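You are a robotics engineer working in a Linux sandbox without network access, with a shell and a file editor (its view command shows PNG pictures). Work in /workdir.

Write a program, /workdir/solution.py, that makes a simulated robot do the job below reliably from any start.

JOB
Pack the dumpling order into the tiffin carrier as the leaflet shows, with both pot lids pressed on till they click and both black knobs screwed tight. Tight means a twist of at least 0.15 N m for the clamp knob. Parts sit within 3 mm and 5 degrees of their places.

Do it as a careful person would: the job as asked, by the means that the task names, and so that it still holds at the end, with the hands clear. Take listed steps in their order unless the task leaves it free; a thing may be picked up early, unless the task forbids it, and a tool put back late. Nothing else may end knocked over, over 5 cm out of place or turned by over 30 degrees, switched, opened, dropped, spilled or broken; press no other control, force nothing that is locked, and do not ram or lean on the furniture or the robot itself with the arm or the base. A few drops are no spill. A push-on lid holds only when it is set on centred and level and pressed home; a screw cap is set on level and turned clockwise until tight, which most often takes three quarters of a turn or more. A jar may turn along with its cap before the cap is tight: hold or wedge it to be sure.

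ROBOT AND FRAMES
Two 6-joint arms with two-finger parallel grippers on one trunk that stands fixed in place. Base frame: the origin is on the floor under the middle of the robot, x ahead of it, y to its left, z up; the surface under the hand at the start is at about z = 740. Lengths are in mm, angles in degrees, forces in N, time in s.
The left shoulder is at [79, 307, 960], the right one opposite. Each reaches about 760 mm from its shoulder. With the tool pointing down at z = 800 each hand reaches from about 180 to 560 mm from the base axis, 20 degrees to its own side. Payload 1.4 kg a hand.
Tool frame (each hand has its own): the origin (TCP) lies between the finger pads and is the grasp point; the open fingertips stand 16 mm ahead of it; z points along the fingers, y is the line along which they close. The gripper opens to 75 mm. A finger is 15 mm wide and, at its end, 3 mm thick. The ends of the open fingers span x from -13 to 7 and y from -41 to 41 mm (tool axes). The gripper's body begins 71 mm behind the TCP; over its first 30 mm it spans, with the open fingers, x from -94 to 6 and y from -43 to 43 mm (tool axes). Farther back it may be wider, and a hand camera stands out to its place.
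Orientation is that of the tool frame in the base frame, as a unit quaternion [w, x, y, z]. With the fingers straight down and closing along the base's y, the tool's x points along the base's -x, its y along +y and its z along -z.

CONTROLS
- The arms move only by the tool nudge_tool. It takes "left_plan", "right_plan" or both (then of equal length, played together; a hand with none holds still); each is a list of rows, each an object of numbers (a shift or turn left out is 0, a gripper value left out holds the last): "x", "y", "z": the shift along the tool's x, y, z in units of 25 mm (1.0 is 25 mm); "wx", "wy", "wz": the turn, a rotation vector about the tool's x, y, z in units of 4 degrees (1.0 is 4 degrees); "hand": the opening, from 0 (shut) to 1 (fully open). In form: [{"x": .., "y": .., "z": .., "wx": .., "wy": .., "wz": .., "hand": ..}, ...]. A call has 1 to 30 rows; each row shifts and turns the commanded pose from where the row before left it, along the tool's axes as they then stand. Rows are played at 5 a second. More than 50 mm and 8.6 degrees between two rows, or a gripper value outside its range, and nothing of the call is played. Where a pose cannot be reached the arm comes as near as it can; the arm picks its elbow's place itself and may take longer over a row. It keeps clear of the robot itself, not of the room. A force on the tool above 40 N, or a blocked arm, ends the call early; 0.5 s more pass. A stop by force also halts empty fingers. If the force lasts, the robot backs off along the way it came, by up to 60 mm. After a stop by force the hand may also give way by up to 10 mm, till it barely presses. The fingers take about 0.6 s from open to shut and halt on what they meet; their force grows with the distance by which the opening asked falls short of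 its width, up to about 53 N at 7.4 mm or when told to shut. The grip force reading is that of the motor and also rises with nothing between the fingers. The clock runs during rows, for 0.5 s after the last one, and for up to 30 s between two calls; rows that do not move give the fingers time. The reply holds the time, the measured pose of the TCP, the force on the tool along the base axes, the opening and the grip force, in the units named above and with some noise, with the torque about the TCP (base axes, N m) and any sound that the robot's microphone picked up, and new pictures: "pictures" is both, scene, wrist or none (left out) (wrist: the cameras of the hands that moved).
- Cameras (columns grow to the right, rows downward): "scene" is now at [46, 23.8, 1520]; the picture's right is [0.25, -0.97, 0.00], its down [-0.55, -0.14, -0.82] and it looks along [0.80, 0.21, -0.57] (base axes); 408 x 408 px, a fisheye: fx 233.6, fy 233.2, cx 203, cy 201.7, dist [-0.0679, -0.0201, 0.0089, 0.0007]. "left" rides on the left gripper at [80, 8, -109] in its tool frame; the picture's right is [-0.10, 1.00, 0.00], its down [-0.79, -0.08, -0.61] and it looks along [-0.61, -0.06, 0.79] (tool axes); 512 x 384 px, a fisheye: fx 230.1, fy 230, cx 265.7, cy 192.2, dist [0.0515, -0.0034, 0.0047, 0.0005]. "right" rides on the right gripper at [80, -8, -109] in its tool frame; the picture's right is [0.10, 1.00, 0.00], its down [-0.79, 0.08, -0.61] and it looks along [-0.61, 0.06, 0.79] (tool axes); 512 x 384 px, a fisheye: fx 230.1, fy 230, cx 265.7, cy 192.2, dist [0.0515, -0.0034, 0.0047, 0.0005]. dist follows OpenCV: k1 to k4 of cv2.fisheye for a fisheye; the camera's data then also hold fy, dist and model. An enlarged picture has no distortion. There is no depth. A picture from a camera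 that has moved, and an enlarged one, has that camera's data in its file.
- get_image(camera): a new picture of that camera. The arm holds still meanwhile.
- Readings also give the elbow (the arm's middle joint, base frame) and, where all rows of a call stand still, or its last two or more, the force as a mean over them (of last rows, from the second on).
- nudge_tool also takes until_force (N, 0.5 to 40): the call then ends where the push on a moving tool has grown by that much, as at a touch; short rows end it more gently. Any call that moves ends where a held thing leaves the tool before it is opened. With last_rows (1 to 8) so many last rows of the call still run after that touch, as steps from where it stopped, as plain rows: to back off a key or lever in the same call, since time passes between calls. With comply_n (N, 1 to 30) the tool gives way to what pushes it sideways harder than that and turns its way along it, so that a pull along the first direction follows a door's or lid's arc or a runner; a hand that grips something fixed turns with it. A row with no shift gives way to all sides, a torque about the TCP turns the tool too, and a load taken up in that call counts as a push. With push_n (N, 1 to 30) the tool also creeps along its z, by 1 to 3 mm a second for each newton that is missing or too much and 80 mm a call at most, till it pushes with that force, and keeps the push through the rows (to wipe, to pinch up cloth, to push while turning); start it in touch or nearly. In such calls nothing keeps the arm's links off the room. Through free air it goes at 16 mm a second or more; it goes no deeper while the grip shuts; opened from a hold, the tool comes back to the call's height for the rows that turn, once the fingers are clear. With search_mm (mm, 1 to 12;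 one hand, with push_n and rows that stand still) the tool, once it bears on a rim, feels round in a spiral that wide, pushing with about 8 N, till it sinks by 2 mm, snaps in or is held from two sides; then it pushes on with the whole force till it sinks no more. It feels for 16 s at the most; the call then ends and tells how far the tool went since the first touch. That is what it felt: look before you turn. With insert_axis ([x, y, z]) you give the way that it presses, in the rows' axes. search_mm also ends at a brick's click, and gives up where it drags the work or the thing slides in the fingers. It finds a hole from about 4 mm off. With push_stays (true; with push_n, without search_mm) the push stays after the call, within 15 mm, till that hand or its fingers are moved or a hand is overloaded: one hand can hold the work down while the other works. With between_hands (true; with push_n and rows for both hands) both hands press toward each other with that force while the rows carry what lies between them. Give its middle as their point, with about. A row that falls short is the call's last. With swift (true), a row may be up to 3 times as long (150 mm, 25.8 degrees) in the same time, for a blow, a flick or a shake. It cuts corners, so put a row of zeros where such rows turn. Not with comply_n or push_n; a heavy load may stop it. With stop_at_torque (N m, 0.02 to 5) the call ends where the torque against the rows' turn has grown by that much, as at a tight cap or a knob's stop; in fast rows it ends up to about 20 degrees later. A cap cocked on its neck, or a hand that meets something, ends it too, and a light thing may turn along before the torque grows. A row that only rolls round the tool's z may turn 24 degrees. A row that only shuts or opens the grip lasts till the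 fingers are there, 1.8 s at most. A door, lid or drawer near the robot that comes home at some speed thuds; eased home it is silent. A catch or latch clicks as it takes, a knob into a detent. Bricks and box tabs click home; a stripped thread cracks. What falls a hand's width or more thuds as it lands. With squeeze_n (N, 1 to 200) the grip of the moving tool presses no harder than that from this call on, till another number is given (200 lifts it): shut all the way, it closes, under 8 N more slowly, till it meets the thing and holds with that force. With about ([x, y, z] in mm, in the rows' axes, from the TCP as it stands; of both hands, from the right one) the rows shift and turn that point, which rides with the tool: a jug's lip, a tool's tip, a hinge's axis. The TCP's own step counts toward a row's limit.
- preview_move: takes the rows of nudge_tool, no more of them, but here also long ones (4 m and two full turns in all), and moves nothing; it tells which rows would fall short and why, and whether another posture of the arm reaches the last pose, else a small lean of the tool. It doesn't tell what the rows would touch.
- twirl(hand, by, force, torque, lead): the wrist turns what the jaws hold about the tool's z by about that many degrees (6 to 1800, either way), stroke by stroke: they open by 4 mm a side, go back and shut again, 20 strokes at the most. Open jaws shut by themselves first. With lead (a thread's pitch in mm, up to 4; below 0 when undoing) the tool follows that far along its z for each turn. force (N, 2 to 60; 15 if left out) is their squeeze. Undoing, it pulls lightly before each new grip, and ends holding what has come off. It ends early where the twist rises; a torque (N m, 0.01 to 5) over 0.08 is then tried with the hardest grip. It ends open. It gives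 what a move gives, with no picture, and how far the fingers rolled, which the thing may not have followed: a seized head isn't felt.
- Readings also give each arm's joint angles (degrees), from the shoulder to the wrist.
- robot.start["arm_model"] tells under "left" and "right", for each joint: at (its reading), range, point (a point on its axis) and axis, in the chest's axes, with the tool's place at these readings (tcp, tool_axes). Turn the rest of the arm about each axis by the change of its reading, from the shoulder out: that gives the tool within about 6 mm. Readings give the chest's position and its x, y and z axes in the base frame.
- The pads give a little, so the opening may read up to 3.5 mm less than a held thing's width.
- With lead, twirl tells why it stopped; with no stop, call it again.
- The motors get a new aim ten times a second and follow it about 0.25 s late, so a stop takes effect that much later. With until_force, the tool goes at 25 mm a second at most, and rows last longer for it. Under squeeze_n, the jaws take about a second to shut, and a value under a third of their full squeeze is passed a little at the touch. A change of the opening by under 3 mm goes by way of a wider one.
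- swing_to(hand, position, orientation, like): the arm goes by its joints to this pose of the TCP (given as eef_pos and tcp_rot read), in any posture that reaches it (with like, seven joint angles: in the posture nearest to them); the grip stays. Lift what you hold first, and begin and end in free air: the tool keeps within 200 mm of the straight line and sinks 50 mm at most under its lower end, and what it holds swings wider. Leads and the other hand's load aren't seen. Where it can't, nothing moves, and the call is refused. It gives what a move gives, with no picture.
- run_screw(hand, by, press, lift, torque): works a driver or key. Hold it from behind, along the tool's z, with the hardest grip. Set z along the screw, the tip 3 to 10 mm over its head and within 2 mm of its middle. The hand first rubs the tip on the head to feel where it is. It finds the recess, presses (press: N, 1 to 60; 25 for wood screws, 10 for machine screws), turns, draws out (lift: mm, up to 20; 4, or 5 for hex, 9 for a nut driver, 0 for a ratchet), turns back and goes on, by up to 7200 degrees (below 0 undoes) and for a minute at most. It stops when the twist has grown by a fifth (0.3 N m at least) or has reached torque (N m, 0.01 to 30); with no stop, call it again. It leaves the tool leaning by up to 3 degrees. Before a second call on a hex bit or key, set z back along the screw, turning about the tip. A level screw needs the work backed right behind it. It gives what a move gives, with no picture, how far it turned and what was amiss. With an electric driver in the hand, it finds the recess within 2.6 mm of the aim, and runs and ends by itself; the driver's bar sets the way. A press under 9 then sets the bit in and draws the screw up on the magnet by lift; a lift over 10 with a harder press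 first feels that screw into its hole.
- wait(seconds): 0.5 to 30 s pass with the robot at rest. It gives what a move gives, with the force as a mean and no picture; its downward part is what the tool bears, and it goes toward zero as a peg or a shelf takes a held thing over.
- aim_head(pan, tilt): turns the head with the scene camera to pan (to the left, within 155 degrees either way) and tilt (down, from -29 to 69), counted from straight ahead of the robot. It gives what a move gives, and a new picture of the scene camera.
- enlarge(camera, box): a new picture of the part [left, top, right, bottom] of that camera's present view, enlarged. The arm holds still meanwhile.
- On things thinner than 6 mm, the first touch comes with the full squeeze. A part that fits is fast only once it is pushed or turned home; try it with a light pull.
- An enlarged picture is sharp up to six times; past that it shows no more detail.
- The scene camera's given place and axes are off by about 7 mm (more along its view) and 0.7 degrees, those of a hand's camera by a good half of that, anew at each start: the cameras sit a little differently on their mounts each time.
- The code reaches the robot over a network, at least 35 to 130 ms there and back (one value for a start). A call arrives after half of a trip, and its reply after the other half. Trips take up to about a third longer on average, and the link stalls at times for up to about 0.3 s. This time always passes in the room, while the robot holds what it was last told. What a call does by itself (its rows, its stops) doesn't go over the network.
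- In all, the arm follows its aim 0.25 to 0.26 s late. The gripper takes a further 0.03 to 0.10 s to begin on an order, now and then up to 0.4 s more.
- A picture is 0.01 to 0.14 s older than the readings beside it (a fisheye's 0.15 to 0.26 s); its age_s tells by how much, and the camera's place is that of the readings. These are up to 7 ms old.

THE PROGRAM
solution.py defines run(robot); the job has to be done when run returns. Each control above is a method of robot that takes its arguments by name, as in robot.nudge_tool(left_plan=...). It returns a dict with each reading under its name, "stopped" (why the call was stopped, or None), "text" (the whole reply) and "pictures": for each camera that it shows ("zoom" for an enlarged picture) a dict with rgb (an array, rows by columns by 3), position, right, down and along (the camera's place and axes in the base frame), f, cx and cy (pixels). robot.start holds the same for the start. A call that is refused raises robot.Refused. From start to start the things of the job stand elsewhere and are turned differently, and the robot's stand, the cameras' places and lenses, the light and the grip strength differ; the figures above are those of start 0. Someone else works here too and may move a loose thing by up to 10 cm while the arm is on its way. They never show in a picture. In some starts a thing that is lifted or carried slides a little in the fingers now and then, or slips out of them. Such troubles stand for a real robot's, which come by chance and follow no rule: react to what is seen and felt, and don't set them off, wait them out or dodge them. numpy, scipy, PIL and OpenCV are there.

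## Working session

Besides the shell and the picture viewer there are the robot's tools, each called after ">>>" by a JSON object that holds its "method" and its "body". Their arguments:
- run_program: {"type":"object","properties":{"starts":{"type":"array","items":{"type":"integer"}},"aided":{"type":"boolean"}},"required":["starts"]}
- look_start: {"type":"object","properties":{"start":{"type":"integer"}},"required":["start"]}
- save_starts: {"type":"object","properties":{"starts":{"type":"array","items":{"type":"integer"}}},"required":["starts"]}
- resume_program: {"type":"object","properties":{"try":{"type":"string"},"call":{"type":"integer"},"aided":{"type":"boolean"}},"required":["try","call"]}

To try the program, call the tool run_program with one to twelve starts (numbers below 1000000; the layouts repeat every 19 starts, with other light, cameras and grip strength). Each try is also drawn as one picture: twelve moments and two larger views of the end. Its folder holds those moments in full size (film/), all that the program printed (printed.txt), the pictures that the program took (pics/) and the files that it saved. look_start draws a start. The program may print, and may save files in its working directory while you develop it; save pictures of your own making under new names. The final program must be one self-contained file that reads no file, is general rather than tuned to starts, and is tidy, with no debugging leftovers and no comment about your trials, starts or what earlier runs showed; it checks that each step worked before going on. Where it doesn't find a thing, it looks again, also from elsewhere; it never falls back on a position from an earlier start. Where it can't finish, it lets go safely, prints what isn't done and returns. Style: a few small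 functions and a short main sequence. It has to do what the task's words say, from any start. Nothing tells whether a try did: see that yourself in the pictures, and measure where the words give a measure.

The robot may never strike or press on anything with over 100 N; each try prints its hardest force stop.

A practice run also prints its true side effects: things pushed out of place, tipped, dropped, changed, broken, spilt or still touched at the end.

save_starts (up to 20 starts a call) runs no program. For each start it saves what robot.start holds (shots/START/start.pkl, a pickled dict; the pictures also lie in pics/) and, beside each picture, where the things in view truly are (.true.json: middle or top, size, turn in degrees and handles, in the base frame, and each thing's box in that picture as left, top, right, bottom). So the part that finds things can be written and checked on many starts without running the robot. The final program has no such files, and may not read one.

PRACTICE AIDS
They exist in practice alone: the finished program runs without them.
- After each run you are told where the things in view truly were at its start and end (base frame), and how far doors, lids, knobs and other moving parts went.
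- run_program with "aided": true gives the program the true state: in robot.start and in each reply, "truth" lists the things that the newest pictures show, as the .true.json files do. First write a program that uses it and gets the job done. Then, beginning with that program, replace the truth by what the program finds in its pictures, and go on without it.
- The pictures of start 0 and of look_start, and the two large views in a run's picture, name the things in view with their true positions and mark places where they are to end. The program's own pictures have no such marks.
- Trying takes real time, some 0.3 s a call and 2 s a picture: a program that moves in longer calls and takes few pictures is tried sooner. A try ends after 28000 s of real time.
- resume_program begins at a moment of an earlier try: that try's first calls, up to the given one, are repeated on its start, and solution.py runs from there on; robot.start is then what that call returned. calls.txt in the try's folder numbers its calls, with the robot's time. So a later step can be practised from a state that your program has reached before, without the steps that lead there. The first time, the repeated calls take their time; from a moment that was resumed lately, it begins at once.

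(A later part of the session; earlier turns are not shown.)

View /workdir/pics/a.png

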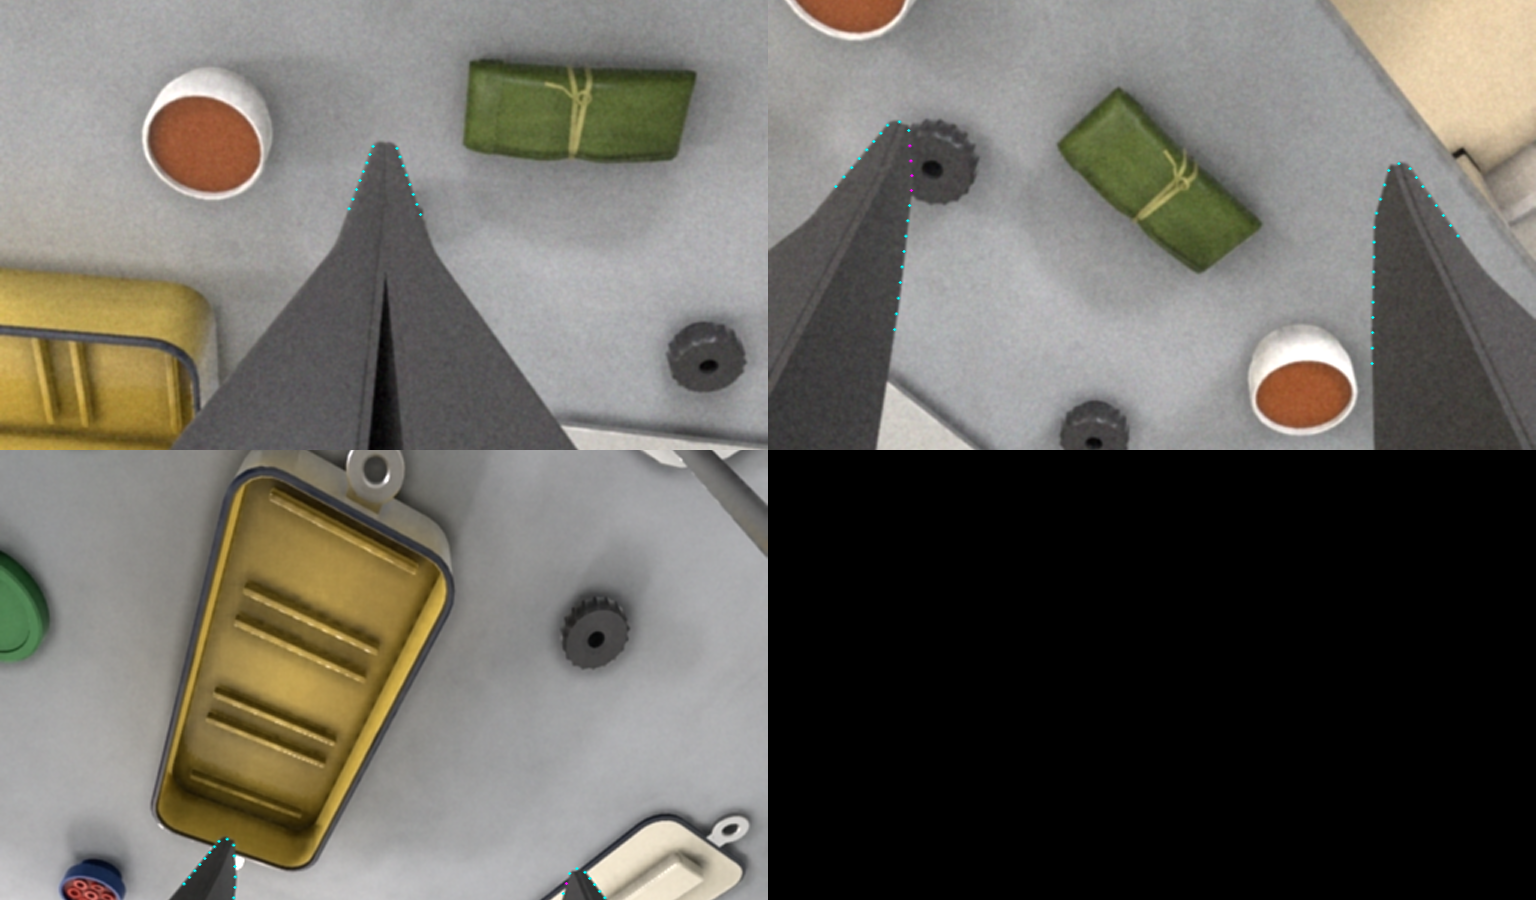

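```bash
cd /workdir; ls; ls src dev runs; wc -l src/* dev/*.py; cat src/a_geometry.py
```

```text
dev
pics
runs
shots
solution.py
src
start0
dev:
__pycache__
ba.py
ba2.py
base.py
dims.json
fing.py
kin0.py
load.py
rect.py
t1.py
t2.py
t3.py
view.py

runs:
002_start1
003_start0
004_start0
004_start1
005_start0
006_start0
007_start0
008_start0
008_start17
008_start5

src:
a_geometry.py
b_shapes.py
c_vision.py
   68 src/a_geometry.py
  199 src/b_shapes.py
  138 src/c_vision.py
   64 dev/ba.py
   63 dev/ba2.py
   82 dev/base.py
   57 dev/fing.py
   19 dev/kin0.py
   22 dev/load.py
   14 dev/rect.py
   11 dev/t1.py
   27 dev/t2.py
   38 dev/t3.py
   10 dev/view.py
  812 total
"""Packs the dumpling order into the tiffin carrier, in the leaflet's order."""
import itertools

import cv2
import numpy as np
from scipy import ndimage
from scipy.spatial import ConvexHull
from scipy.spatial.transform import Rotation

# ---------------------------------------------------------------- geometry (mm, degrees)

TABLE = 740.0
UP = np.array([0.0, 0.0, 1.0])
DOWN = np.diag([-1.0, 1.0, -1.0])       # tool axes with the fingers straight down


def rot(*vector):
    return Rotation.from_rotvec(np.ravel(vector).astype(float), degrees=True).as_matrix()


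def rotvec(R):
    return Rotation.from_matrix(R[:3, :3]).as_rotvec(degrees=True)


def pose(p=(0, 0, 0), R=np.eye(3)):
    T = np.eye(4)
    T[:3, :3], T[:3, 3] = R, p
    return T


def flat(x, y, z, yaw=0.0):
    return pose((x, y, z), rot(0, 0, yaw))


def inv(T):
    return pose(-T[:3, :3].T @ T[:3, 3], T[:3, :3].T)


def apply(T, points):
    return np.asarray(points) @ T[:3, :3].T + T[:3, 3]


def shifted(T, shift, turn=(0, 0, 0)):
    """T shifted along, and turned on the spot about, the base axes."""
    return pose(T[:3, 3] + shift, rot(turn) @ T[:3, :3])


def gap(A, B):
    """The shift and turn (base axes) that take pose A to pose B."""
    return np.r_[B[:3, 3] - A[:3, 3], rotvec(B[:3, :3] @ A[:3, :3].T)]


def unit(v):
    return v / (np.linalg.norm(v, axis=-1, keepdims=True) + 1e-12)


def wrap(angle, period=360):
    return (angle + period / 2) % period - period / 2


def yaw_of(T):
    return np.degrees(np.arctan2(T[1, 0], T[0, 0]))


def tilt_of(T):
    return np.degrees(np.arccos(np.clip(T[2, 2], -1, 1)))
```

```bash
cd /workdir; cat src/b_shapes.py; cat src/c_vision.py
```

```text
# ---------------------------------------------------------------- the shapes of the parts

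# How an edge shows: its inner side has a hue (centre, half width, least saturation) or a brightness.
HUES = {"red": (0, 13, .35), "sauce": (20, 11, .4), "wood": (25, 10, .35), "yellow": (47, 11, .35),
        "leaf": (82, 22, .3), "green": (134, 20, .3), "blue": (207, 14, .3), "navy": (224, 14, .4),
        "cream": (47, 25, .07)}
LOOKS = list(HUES) + ["light", "dark", "any"]


def outline(length, width, radius, z, x=0.0, steps=9):
    """Points round a level rectangle with rounded corners, anticlockwise."""
    points = []
    for k, (sx, sy) in enumerate([(1, 1), (-1, 1), (-1, -1), (1, -1)]):
        a = np.radians(90 * k + np.linspace(0, 90, steps))
        points.append(np.c_[x + sx * (length / 2 - radius) + radius * np.cos(a),
                            sy * (width / 2 - radius) + radius * np.sin(a), np.full(steps, z)])
    return np.vstack(points)


def circle(diameter, z, x=0.0):
    a = np.radians(np.arange(0, 360, 10))
    return np.c_[x + diameter / 2 * np.cos(a), diameter / 2 * np.sin(a), np.full(len(a), z)]


def turned(*profile, x=0.0):
    return np.vstack([circle(diameter, z, x) for diameter, z in profile])


def box(xs, ys, zs):
    return np.array(list(itertools.product(xs, ys, zs)), float)


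class Shape:
    """Convex blocks (for hiding and clearance) and sampled edges (for matching with pictures)."""

    def __init__(self, period=180):
        self.period = period            # turn after which it looks the same; 0 for a round thing
        self.blocks, self.corners = [], np.zeros((0, 3))
        self.edges = np.zeros((0, 15))  # point, tangent, two normals, tube radius, is a ring, look

    def _edge(self, a, b, n1, n2, radius, ring, look):
        count = max(1, round(np.linalg.norm(b - a) / 2.5))
        rest = np.r_[unit(b - a), n1, n2, radius, ring, LOOKS.index(look)]
        return [np.r_[a + (b - a) * (k + .5) / count, rest] for k in range(count)]

    def block(self, points):
        planes = np.unique(ConvexHull(points).equations.round(4), axis=0)
        middle = (points.min(0) + points.max(0)) / 2
        self.blocks.append((planes, middle, np.linalg.norm(points - middle, axis=1).max()))
        self.corners = np.vstack([self.corners, points])
        return self

    def contour(self, points, look, below=np.inf):
        """The silhouette of the points' convex hull, from wherever it is seen."""
        hull, rows = ConvexHull(points), []
        for face, neighbours in enumerate(hull.neighbors):
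            for k, other in enumerate(neighbours):
                n1, n2 = hull.equations[face, :3], hull.equations[other, :3]
                if other > face and n1 @ n2 < .9999:
                    rows += self._edge(*points[np.delete(hull.simplices[face], k)], n1, n2, 0, 0, look)
        self.edges = np.vstack([self.edges] + [row for row in rows if row[2] < below])
        return self

    def body(self, points, look):
        return self.block(points).contour(points, look)

    def ring(self, points, look, side=1, radius=0.0):
        """A level loop seen from above; what has the look lies inside it (side 1) or outside (-1)."""
        rows = []
        for a, b in zip(points, np.roll(points, -1, 0)):
            rows += self._edge(a, b, UP, side * np.cross(unit(b - a), UP), radius, 1, look)
        self.edges = np.vstack([self.edges] + rows)
        return self


ROD = 96.0                              # from the middle to a rod, an eye or a hole
ROD_TOP, PLATE, TIN_HEIGHT, TIN_FLOOR, EYE_TOP = 151.0, 3.0, 36.0, 2.0, 32.0


def with_eyes(shape, diameter, low, high):
    for x in (-ROD, ROD):
        shape.body(turned((diameter, low), (diameter, high), x=x), "light")
    return shape


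def tin_shape(colour):
    shape = Shape().block(box((-84, 84), (-41, 41), (0, TIN_FLOOR)))
    for s in (-1, 1):
        shape.block(box((-76, 76), (39.5 * s, 42 * s), (0, 36))).block(box((82.5 * s, 85 * s), (-33, 33), (0, 36)))
        for t in (-1, 1):
            shape.block(np.array([(x * s, y * t, z) for z in (0, 36)
                                  for x, y in ((76, 39.5), (82.5, 33), (85, 33), (76, 42))]))
    shape.contour(np.vstack([outline(169, 83, 14, z) for z in (0.3, 34)]), colour, below=30)
    rim = outline(167.2, 81.2, 13, 34.6)
    shape.ring(rim, colour, 1, -1.4).ring(rim, "dark", 1, 1.4)
    return with_eyes(shape, 18, EYE_TOP - 3, EYE_TOP)


def frame_shape():
    shape = Shape().block(np.vstack([outline(212, 80, 30, z, steps=4) for z in (0, PLATE)]))
    shape.ring(outline(212, 80, 30, PLATE), "light")
    for x in (-ROD, ROD):
        rod = turned((6, PLATE), (6, ROD_TOP - 3), (3, ROD_TOP), x=x)
        shape.block(rod[::3]).contour(rod, "any")
    return shape


def cover_shape():
    shape = Shape().block(np.vstack([outline(170, 84, 14, z, steps=3) for z in (0, 3)]))
    shape.block(box((-75, 75), (-12, 12), (3, 14)))
    shape.ring(outline(167.2, 81.2, 13, 3), "light").ring(outline(167.2, 81.2, 13, 1.5), "dark", 1, 1.4)
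    return with_eyes(shape, 18, 0, 3)


def handle_shape():
    shape = Shape().block(box((-88, 88), (-9, 9), (0, 3))).block(box((-51, 51), (-3, 3), (3, 40)))
    shape.contour(box((-86, 86), (-9, 9), (0, 3)), "light")
    shape.body(turned((14, -36), (14, 36))[:, ::-1] + (0, 0, 37), "wood")
    for x in (-ROD, ROD):
        shape.ring(circle(8, 3, x), "light", -1)
    return with_eyes(shape, 20, 0, 3)


def parcel_shape():
    layers = [(62, 20, 3, 0), (67, 27, 3, 4), (68, 28, 3, 8), (66, 26, 3, 12), (56, 16, 3, 16)]
    shape = Shape().block(np.vstack([outline(*layer, steps=2) for layer in layers[::2]]))
    return shape.contour(np.vstack([outline(*layer, steps=3) for layer in layers]), "leaf")


SHAPES = {
    "frame": frame_shape(), "blue tin": tin_shape("blue"), "yellow tin": tin_shape("yellow"),
    "red tin": tin_shape("red"), "cover": cover_shape(), "handle": handle_shape(), "parcel": parcel_shape(),
    "pot": Shape(0).body(turned((34, 0), (34, 9)), "light").body(turned((38, 10), (38, 22)), "light")
                   .ring(circle(35, 20), "sauce"),
    "dish": Shape(0).body(turned((27, 0), (27, 9)), "navy").body(turned((35, 9), (35, 20)), "navy"),
    "lid": Shape(0).body(turned((43, 0), (45, 8.5), (44, 10)), "green"),
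    "knob": Shape(0).body(turned((14, 0), (14, 5)), "dark").body(turned((24, 5), (24, 15)), "dark"),
}


def hand_shape(width):
    """The gripper in its tool frame, opened to this width."""
    shape = Shape().block(box((-94, 8), (-46, 46), (-101, -68))).block(box((-74, -14), (-30, 30), (-175, -101)))
    for s in (-1, 1):
        tip, knee, root = box((-7, 6), (0, 3), [16]), box((-22, 7), (0, 9), [-15]), box((-70, 8), (0, 30), [-66])
        for piece in (np.vstack([tip, knee]), np.vstack([knee, root])):
            shape.block((piece + (0, width / 2, 0)) * (1, s, 1))
    return shape


class Thing:
    """A part, hand or camera, with its pose relative to what carries it (None: the room)."""
    margin = 0.7                        # how far round it edges count as hidden

    def __init__(self, kind, T, parent=None):
        self.kind, self.shape, self.parent, self.local = kind, SHAPES.get(kind), None, T
        self.attach(parent)

    @property
    def T(self):
        return self.parent.T @ self.local if self.parent else self.local

    @T.setter
    def T(self, T):
        self.local = inv(self.parent.T) @ T if self.parent else T

    @property
    def at(self):
        return self.T[:3, 3]

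    def attach(self, parent):
        T = self.T
        self.parent = parent
        self.T = T

    def rides_on(self, other):
        return self is other or bool(self.parent and self.parent.rides_on(other))

    def hides(self, points, eye, margin=-0.8):
        """Which of the points it hides from the eye."""
        back = inv(self.T)
        points, eye = apply(back, points), apply(back, eye)
        rays, hidden = eye - points, np.zeros(len(points), bool)
        for planes, middle, radius in self.shape.blocks:
            t = np.clip(((middle - points) * rays).sum(1) / (rays * rays).sum(1), 0, 1)
            near = np.flatnonzero(np.linalg.norm(points + t[:, None] * rays - middle, axis=1) < radius + margin + 1)
            if len(near):
                out = points[near] @ planes[:, :3].T + planes[:, 3] - margin
                rate = rays[near] @ planes[:, :3].T + 1e-12
                enter = np.where(rate < 0, -out / rate, 0).max(1)
                hidden[near] |= enter < np.where(rate > 0, -out / rate, 1).min(1)
        return hidden

    def distance(self, points):
        """About how far each point lies outside it."""
        points = apply(inv(self.T), points)
        return np.min([(points @ planes[:, :3].T + planes[:, 3]).max(1) for planes, _, _ in self.shape.blocks], 0)


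# ---------------------------------------------------------------- matching shapes with pictures

def camera_pose(picture):
    return pose(picture["position"], Rotation.from_matrix(
        np.c_[picture["right"], picture["down"], picture["along"]]).as_matrix())


def has_hue(hsv, look):
    """0 to 1: how well colours agree with a hue of HUES."""
    centre, width, saturation = HUES[look]
    return np.clip(1.5 - abs(wrap(hsv[..., 0] - centre)) / width, 0, 1) * np.clip(
        (hsv[..., 1] / saturation - .7) / .6, 0, 1)


class View:
    """A picture, white-balanced and scaled to its grey, and the camera that took it."""

    def __init__(self, picture, camera):
        self.camera, self.dist = camera, picture.get("dist")
        self.f = np.array([picture["f"], picture.get("fy", picture["f"])])
        self.centre = np.array([picture["cx"], picture["cy"]])
        rgb = cv2.GaussianBlur(picture["rgb"].astype(np.float32), (0, 0), .7)
        some = rgb[::4, ::4].reshape(-1, 3)
        greys = some[(np.ptp(some, axis=1) < .2 * some.max(1)) & (some.max(1) > 70)]
        self.rgb = rgb / np.float32(np.median(greys, 0) if len(greys) > 200 else 120)
        self.size = np.array(rgb.shape[1::-1])

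    def pixels(self, points):
        x, y, z = np.moveaxis(apply(inv(self.camera.T), points), -1, 0)
        scale = 1 / np.maximum(z, 1e-3)
        if self.dist is not None:
            r = np.hypot(x, y) + 1e-9
            t = np.arctan2(r, z)
            scale = t * np.polyval([*self.dist[::-1], 1], t * t) / r
        return np.stack([x * scale, y * scale], -1) * self.f + self.centre

    def shows(self, points, border=4):
        uv = self.pixels(points)
        ahead = unit(apply(inv(self.camera.T), points))[..., 2] > .5
        return ahead & (uv > border).all(-1) & (uv < self.size - border).all(-1)

    def colours(self, uv):
        uv = uv.astype(np.float32)
        return cv2.remap(self.rgb, uv[..., 0], uv[..., 1], cv2.INTER_LINEAR, borderMode=cv2.BORDER_REPLICATE)

    def edges(self, thing, others):
        """The thing's visible edge samples: points and outward normals (in its own frame), and looks."""
        e, eye = thing.shape.edges, apply(inv(thing.T), self.camera.at)
        sight = unit(eye - e[:, :3])
        facing1, facing2 = (sight * e[:, 6:9]).sum(1), (sight * e[:, 9:12]).sum(1)
        keep = np.where(e[:, 13] > 0, facing1 > .15, facing1 * facing2 < 0)
        e, sight = e[keep], sight[keep]
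        normals = unit(np.cross(e[:, 3:6], sight))
        normals *= np.sign((normals * (e[:, 9:12] + e[:, 6:9] * (1 - e[:, 13:14]))).sum(1))[:, None]
        points = e[:, :3] + e[:, 12:13] * normals
        world = apply(thing.T, points)
        keep = self.shows(world)
        for other in others:
            if keep.any():
                keep[keep] = ~other.hides(world[keep], self.camera.at, -1.2 if other is thing else other.margin)
        return points[keep], normals[keep], e[keep, 14].astype(int)

    def match(self, points, normals, looks, reach):
        """Seeks each edge within reach (mm) along its normal: its offset in mm, its clarity, and px per mm."""
        uv = self.pixels(points)
        along = np.cross(normals, unit(points - self.camera.at))
        tangent, step = unit(self.pixels(points + along) - uv), self.pixels(points + normals) - uv
        across = tangent[:, ::-1] * (1, -1)
        scale = (step * across).sum(1)
        across, scale = across * np.sign(scale)[:, None], abs(scale)
        reach = np.clip(reach * scale, 1.5, 60)
        half = int(reach.max()) + 4
        offsets = np.arange(-half, half + 1.0)
        line = uv[:, None] + offsets[None, :, None] * across[:, None]
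        rgb = sum(self.colours(line + k * tangent[:, None]) for k in (-1.2, 0, 1.2)) / 3
        fall = (rgb[:, 1:-3] - rgb[:, 3:-1]) / (.5 + rgb[:, 2:-2].max(-1, keepdims=True))
        score, hsv = np.linalg.norm(fall, axis=-1) / 1.73, cv2.cvtColor(rgb, cv2.COLOR_RGB2HSV)
        for index in np.unique(looks):
            rows, look = looks == index, LOOKS[index]
            if look in HUES:
                hue = has_hue(hsv[rows], look)
                score[rows] *= 2 * np.clip(hue[:, :-4] - hue[:, 4:], 0, .5) ** 1
            elif look != "any":
                brighter = hsv[rows, 1:-3, 2] > hsv[rows, 3:-1, 2]
                score[rows] *= brighter == (look == "light")
        offsets = offsets[2:-2]
        peaks = (score[:, 1:-1] >= score[:, :-2]) & (score[:, 1:-1] > score[:, 2:])
        near = np.exp(-(offsets[1:-1] / reach[:, None]) ** 2) * (abs(offsets[1:-1]) <= reach[:, None])
        rated = np.sqrt(np.minimum(score[:, 1:-1], .25)) * peaks * near
        rows, best = np.arange(len(uv)), rated.argmax(1) + 1
        a, b, c = score[rows, best - 1], score[rows, best], score[rows, best + 1]
        offset = offsets[best] + np.clip((a - c) / np.minimum(2 * (a - 2 * b + c), -1e-9), -.5, .5)
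        return offset / scale, np.clip(b / .03 - .7, 0, 1) * (rated.max(1) > 0), scale


def fit(views, things, others, free, reach=6.0):
    """Moves the free things, hands and cameras till the things' edges agree with the views.

    free maps each to how far it may be off: [x, y, z, turn about x, y, z]. others may hide edges.
    Returns for each thing the share of its visible edges that were found, and their number.
    """
    nodes = list(free)
    prior = np.concatenate([1 / np.maximum(free[n], 1e-3) ** 2 for n in nodes] or [[]])
    moved, share = np.zeros(len(prior)), {}
    for stage, span in enumerate([reach, reach * .6, reach * .35, max(reach * .15, 1.5), 1.2, 1.0]):
        if stage % 2 == 0:
            seen = [(view, thing, *view.edges(thing, others)) for view in views for thing in things
                    if view.shows(apply(thing.T, thing.shape.corners[::7]), -30).any()]
        rows, counts = [], {thing: np.zeros(2) for thing in things}
        for view, thing, points, normals, looks in seen:
            if len(points) < 3:
                continue
            points, normals = apply(thing.T, points), normals @ thing.T[:3, :3].T
            offset, clarity, scale = view.match(points, normals, looks, span)
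            slopes = [(thing.rides_on(n) - view.camera.rides_on(n))
                      * np.c_[normals, np.radians(np.cross(points - n.at, normals))] for n in nodes]
            noise = np.hypot(.35 / scale, .2)
            rows.append(np.column_stack([offset, clarity, noise] + slopes))
            counts[thing] += (clarity * (abs(offset) < 2 * noise + .2)).sum(), len(points)
        share = {thing: (hit / max(count, 1), count) for thing, (hit, count) in counts.items()}
        if not rows or not nodes:
            continue
        rows = np.vstack(rows)
        offset, clarity, noise, J = rows[:, 0], rows[:, 1], rows[:, 2], rows[:, 3:]
        step = np.zeros(len(prior))
        for spread in (span, span / 2, span / 4, span / 4):
            spread = np.hypot(noise, spread * .7)
            weight = .2 * clarity / noise ** 2 / (1 + ((offset - J @ step) / spread) ** 2) ** 2
            step = np.linalg.solve(J.T * weight @ J + np.diag(prior), J.T @ (weight * offset) - prior * moved)
        moved += step
        goals = [(n.T, d) for n, d in zip(nodes, step.reshape(-1, 6))]
        for n, (T, d) in zip(nodes, goals):
            goals[nodes.index(n)] = inv(T) @ shifted(T, d[:3], d[3:])
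        for n, change in zip(nodes, goals):
            n.local = n.local @ change
    return share
```

```bash
cd /workdir; cat dev/base.py; cat dev/load.py; cat dev/view.py; cat dev/dims.json; nproc; free -g
```

```text
import numpy as np, cv2, pickle, time
from scipy.spatial.transform import Rotation as Rot
np.set_printoptions(precision=2,suppress=True,linewidth=170)
SIDE={'left':1,'right':-1}
R0=np.array([[0,0,1.],[0,1,0],[-1,0,0]])
def rot(v): return Rot.from_rotvec(v,degrees=True).as_matrix()
def rx(a): return rot([a,0,0])
def ry(a): return rot([0,a,0])
def rz(a): return rot([0,0,a])
def pose(R,p):
    T=np.eye(4); T[:3,:3]=R; T[:3,3]=p; return T
def inv(T): return pose(T[:3,:3].T,-T[:3,:3].T@T[:3,3])
def rv(R): return Rot.from_matrix(R).as_rotvec(degrees=True)
DOWN=np.diag([-1.,1,-1])
def fk(h,q):
    """q: yaw, shoulder, elbow, pitch, wyaw, roll in right-handed form"""
    R=rz(q[0]); p=np.array([60,300*SIDE[h],960.])+R@[20,0,0]
    R=R@ry(q[1]); p=p+R@[0,0,264]
    R=R@ry(q[2]-90); p=p+R@[245,0,60]
    R=R@ry(q[3]); p=p+R@[74,0,0]
    R=R@rz(q[4])@rx(q[5]); p=p+R@[166.3,0,-44]
    return pose(R@R0,p)
def qread(r,h):
    a=r[h+'_joint angles']; s=-SIDE[h]
    return np.array([s*a[0],a[1],a[3],a[4],-s*(a[5]-90),s*a[6]])
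def ik(h,T):
    R=T[:3,:3]; w=T[:3,3]-R@[44,0,166.3]-[60,300*SIDE[h],960]
    a=np.degrees(np.arctan2(w[1],w[0])); M=rz(-a)@R@R0.T
    pitch=np.degrees(np.arctan2(-M[2,0],M[0,0])); wy=np.degrees(np.arcsin(M[1,0])); roll=np.degrees(np.arctan2(-M[1,2],M[1,1]))
    r=np.hypot(w[0],w[1])-20-74*np.cos(np.radians(pitch)); z=w[2]+74*np.sin(np.radians(pitch))
    L1,L2=264,np.hypot(245,60); d=np.hypot(r,z)
    c=(d*d-L1*L1-L2*L2)/(2*L1*L2); b=np.arccos(np.clip(c,-1,1))
    sh=np.degrees(np.arctan2(r,z)-np.arctan2(L2*np.sin(b),L1+L2*np.cos(b))); el=np.degrees(b)+13.76
    return np.array([a,sh,el,pitch-sh-el+90,wy,roll]), L1+L2-d
def tread(r,h):
    w,x,y,z=r[h+'_tcp_rot']
    return pose(Rot.from_quat([x,y,z,w]).as_matrix(),r[h+'_eef_pos'])
def quat(R):
    x,y,z,w=Rot.from_matrix(R).as_quat(); return [float(w),float(x),float(y),float(z)]
def project(pic,P):
    P=np.asarray(P,float)-pic['position']
    x,y,z=P@pic['right'],P@pic['down'],P@pic['along']
    if 'dist' in pic:
        r=np.hypot(x,y)+1e-9; t=np.arctan2(r,z); k=pic['dist']; t2=t*t
        s=t*(1+t2*(k[0]+t2*(k[1]+t2*(k[2]+t2*k[3]))))/r
        return np.stack([pic['cx']+pic['f']*x*s,pic['cy']+pic['fy']*y*s],-1)
    return np.stack([pic['cx']+pic['f']*x/z,pic['cy']+pic['f']*y/z],-1)
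def rays(pic,uv):
    uv=np.asarray(uv,float); x=(uv[...,0]-pic['cx'])/pic['f']; y=(uv[...,1]-pic['cy'])/pic.get('fy',pic['f']); z=np.ones_like(x)
    if 'dist' in pic:
        d=np.hypot(x,y)+1e-9; t=d.copy(); k=pic['dist']
        for _ in range(12):
            t2=t*t; t=d/(1+t2*(k[0]+t2*(k[1]+t2*(k[2]+t2*k[3]))))
        x,y,z=x/d*np.sin(t),y/d*np.sin(t),np.cos(t)
    D=x[...,None]*pic['right']+y[...,None]*pic['down']+z[...,None]*pic['along']
    return D/np.linalg.norm(D,axis=-1,keepdims=True)
def onplane(pic,uv,z):
    D=rays(pic,uv); return pic['position']+D*((z-pic['position'][2])/D[...,2])[...,None]
class Rec:
    def __init__(s,robot): s.r=robot; s.log=[('start',{},robot.start)]; s.last=robot.start; s.cmd={h:tread(robot.start,h) for h in SIDE}; s.Refused=robot.Refused
    def __getattr__(s,n):
        def f(**k):
            r=getattr(s.r,n)(**k); s.log.append((n,k,r))
            if 'left_eef_pos' in r: s.last=r
            return r
        return f
    def save(s): pickle.dump(s.log,open('log.pkl','wb'))
    def swing(s,h,T):
        r=s.swing_to(hand=h,position=[float(v) for v in T[:3,3]],orientation=quat(T[:3,:3])); s.cmd[h]=T.copy(); return r
    def line(s,h,T,step=30,turn=6,hand=None,**k):
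        A=s.cmd[h]; w=rv(A[:3,:3].T@T[:3,:3]); d=T[:3,3]-A[:3,3]
        n=int(max(1,np.ceil(np.linalg.norm(d)/step),np.ceil(np.linalg.norm(w)/turn))); rows=[]
        for i in range(n):
            v=(A[:3,:3]@rot(w*i/n)).T@d/n/25
            row=dict(zip(['x','y','z','wx','wy','wz'],[float(a) for a in [*v,*(w/n/4)]]))
            if hand is not None: row['hand']=hand
            rows.append(row)
        for i in range(0,n,30): r=s.nudge_tool(**{h+'_plan':rows[i:i+30]},**k)
        s.cmd[h]=T.copy(); return r
    def zoom(s,cam,pic,P,half):
        u,v=project(pic,P); H,W=pic['rgb'].shape[:2]; hv=half*H/W
        return s.enlarge(camera=cam,box=[int(max(0,u-half)),int(max(0,v-hv)),int(min(W,u+half)),int(min(H,v+hv))])
import glob,sys,pickle,time,json
sys.path.insert(0,'/workdir/dev')
for f in sorted(glob.glob('/workdir/src/*.py')): exec(compile(open(f).read(),f,'exec'))
from view import *
np.set_printoptions(precision=2,suppress=True,linewidth=170)
def overlay(view,things,others,scale=2,gain=130):
    im=cv2.resize(np.clip(view.rgb*gain,0,255).astype(np.uint8),None,fx=scale,fy=scale,interpolation=cv2.INTER_CUBIC)
    for t in things:
        p,n,l=view.edges(t,others)
        if len(p)==0: continue
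        W=apply(t.T,p); off,cl,sc=view.match(W,n@t.T[:3,:3].T,l,1.5)
        for uv,o,c,s in zip(view.pixels(W),off,cl,sc):
            ok=c>.5 and abs(o)<2*np.hypot(.35/s,.2)+.2
            cv2.circle(im,tuple((((uv+.5)*scale-.5)*16).astype(int)),14,(0,255,255) if ok else (255,0,255),-1,cv2.LINE_AA,4)
    return im
def from_truth(truth):
    out=[]
    for t in truth:
        n=t['name']; c=t['centre']
        k={'carrier frame':'frame','steamed leaf parcel':'parcel','sauce tin':'red tin','sauce pot':'pot','chilli dish':'dish','tin cover':'cover','carrying handle':'handle','sauce pot lid':'lid','parcel tin':'blue tin' if c[1]>100 else 'yellow tin'}.get(n,n)
        out.append(Thing(k,flat(c[0],c[1],t['foot_top_z'][0],t['yaw'])))
    return out
import sys,pickle,numpy as np,cv2
from PIL import Image
def pics(log):
    return [(i,n,k,c,p) for i,(n,k,r) in enumerate(log) for c,p in r.get('pictures',{}).items()]
def sheet(ims,cols,name,gain=1.0,scale=1):
    H=max(i.shape[0] for i in ims); W=max(i.shape[1] for i in ims)
    out=np.zeros((H*((len(ims)+cols-1)//cols),W*cols,3),np.uint8)
    for j,im in enumerate(ims): out[j//cols*H:j//cols*H+im.shape[0],j%cols*W:j%cols*W+im.shape[1]]=np.clip(im*gain,0,255)
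    if scale!=1: out=cv2.resize(out,None,fx=scale,fy=scale,interpolation=cv2.INTER_CUBIC if scale>1 else cv2.INTER_AREA)
    Image.fromarray(out).save('/workdir/pics/'+name)
{"rod": 95.99340697079721, "rodtop": 150.3886122265191, "rodd": 5.690091821594256, "tipd": 4.097079948691401, "tiph": 2.05375365204531, "pl": 212.2715408070882, "pw": 80.7654951498182, "pr": 30.927618043904072, "pz": 4.905227183719803, "tl": 167.25127017986398, "tw": 81.14501241171793, "tr": 14.922038035316145, "tb": -0.7032035616792159, "rl": 167.70644810267012, "rw": 81.60749506073934, "rr": 14.760410104950044, "rz": 33.92657038625958, "rho": 1.3516176297257432, "eyed": 18.79476024820487, "eyet": 26.818624259765386, "eyeb": 26.447096158962026, "hole": 5.952398834550215, "cl": 166.32832086262235, "cw": 80.44750820376825, "cr": 14.61160013186153, "cz": 2.7447184984419906, "col": 170.87282291776808, "cow": 86.15859614560372, "cor": 16.847362378636856, "coz": 3.6215246867493653, "ceye": 18.339951575074384, "cet": 2.4892871578895464, "chole": 6.822037743339746, "sw": 9.293436905820744, "st": 3.1256054155963087, "gd": 14.362690662767967, "gl": 33.95957609488888, "gz": 34.6968480582119, "heye": 20.75485738746851, "hhole": 6.820068891985593, "pl0": 64.19374032176111, "pw0": 22.165433645723454, "pl1": 67.38373421400964, "pw1": 26.87936388498252, "pl2": 67.13506071552074, "pw2": 27.655480575337783, "pl3": 61.90892242241134, "pw3": 26.462030766798886, "pl4": 51.30954320855326, "pw4": 20.595524505297462, "pz4": 13.846783338051868, "potd": 38.23930877876001, "potz": 8.587071889643672, "pott": 21.165863079197354, "potf": 33.25716640791504, "sauce": 33.81187656200993, "saucez": 20.9674002395475, "dishd": 34.97906269909896, "dishf": 24.536864221471916, "dishz": 10.236366025774435, "disht": 20.068311693766663, "lid0":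 44.67344519939547, "lid1": 45.03394918215857, "lidt": 9.353449432409612, "lidm": 8.611057503712386, "lid2": 44.0702334318504, "kd": 25.722205455345467, "kh": 18.675971375919286, "kz": 5.621592424796341, "kt": 13.334094748470985, "khole": 5.904858712084463}2
               total        used        free      shared  buff/cache   available
Mem:               3           0           2           0           0           3
Swap:              0           0           0
```

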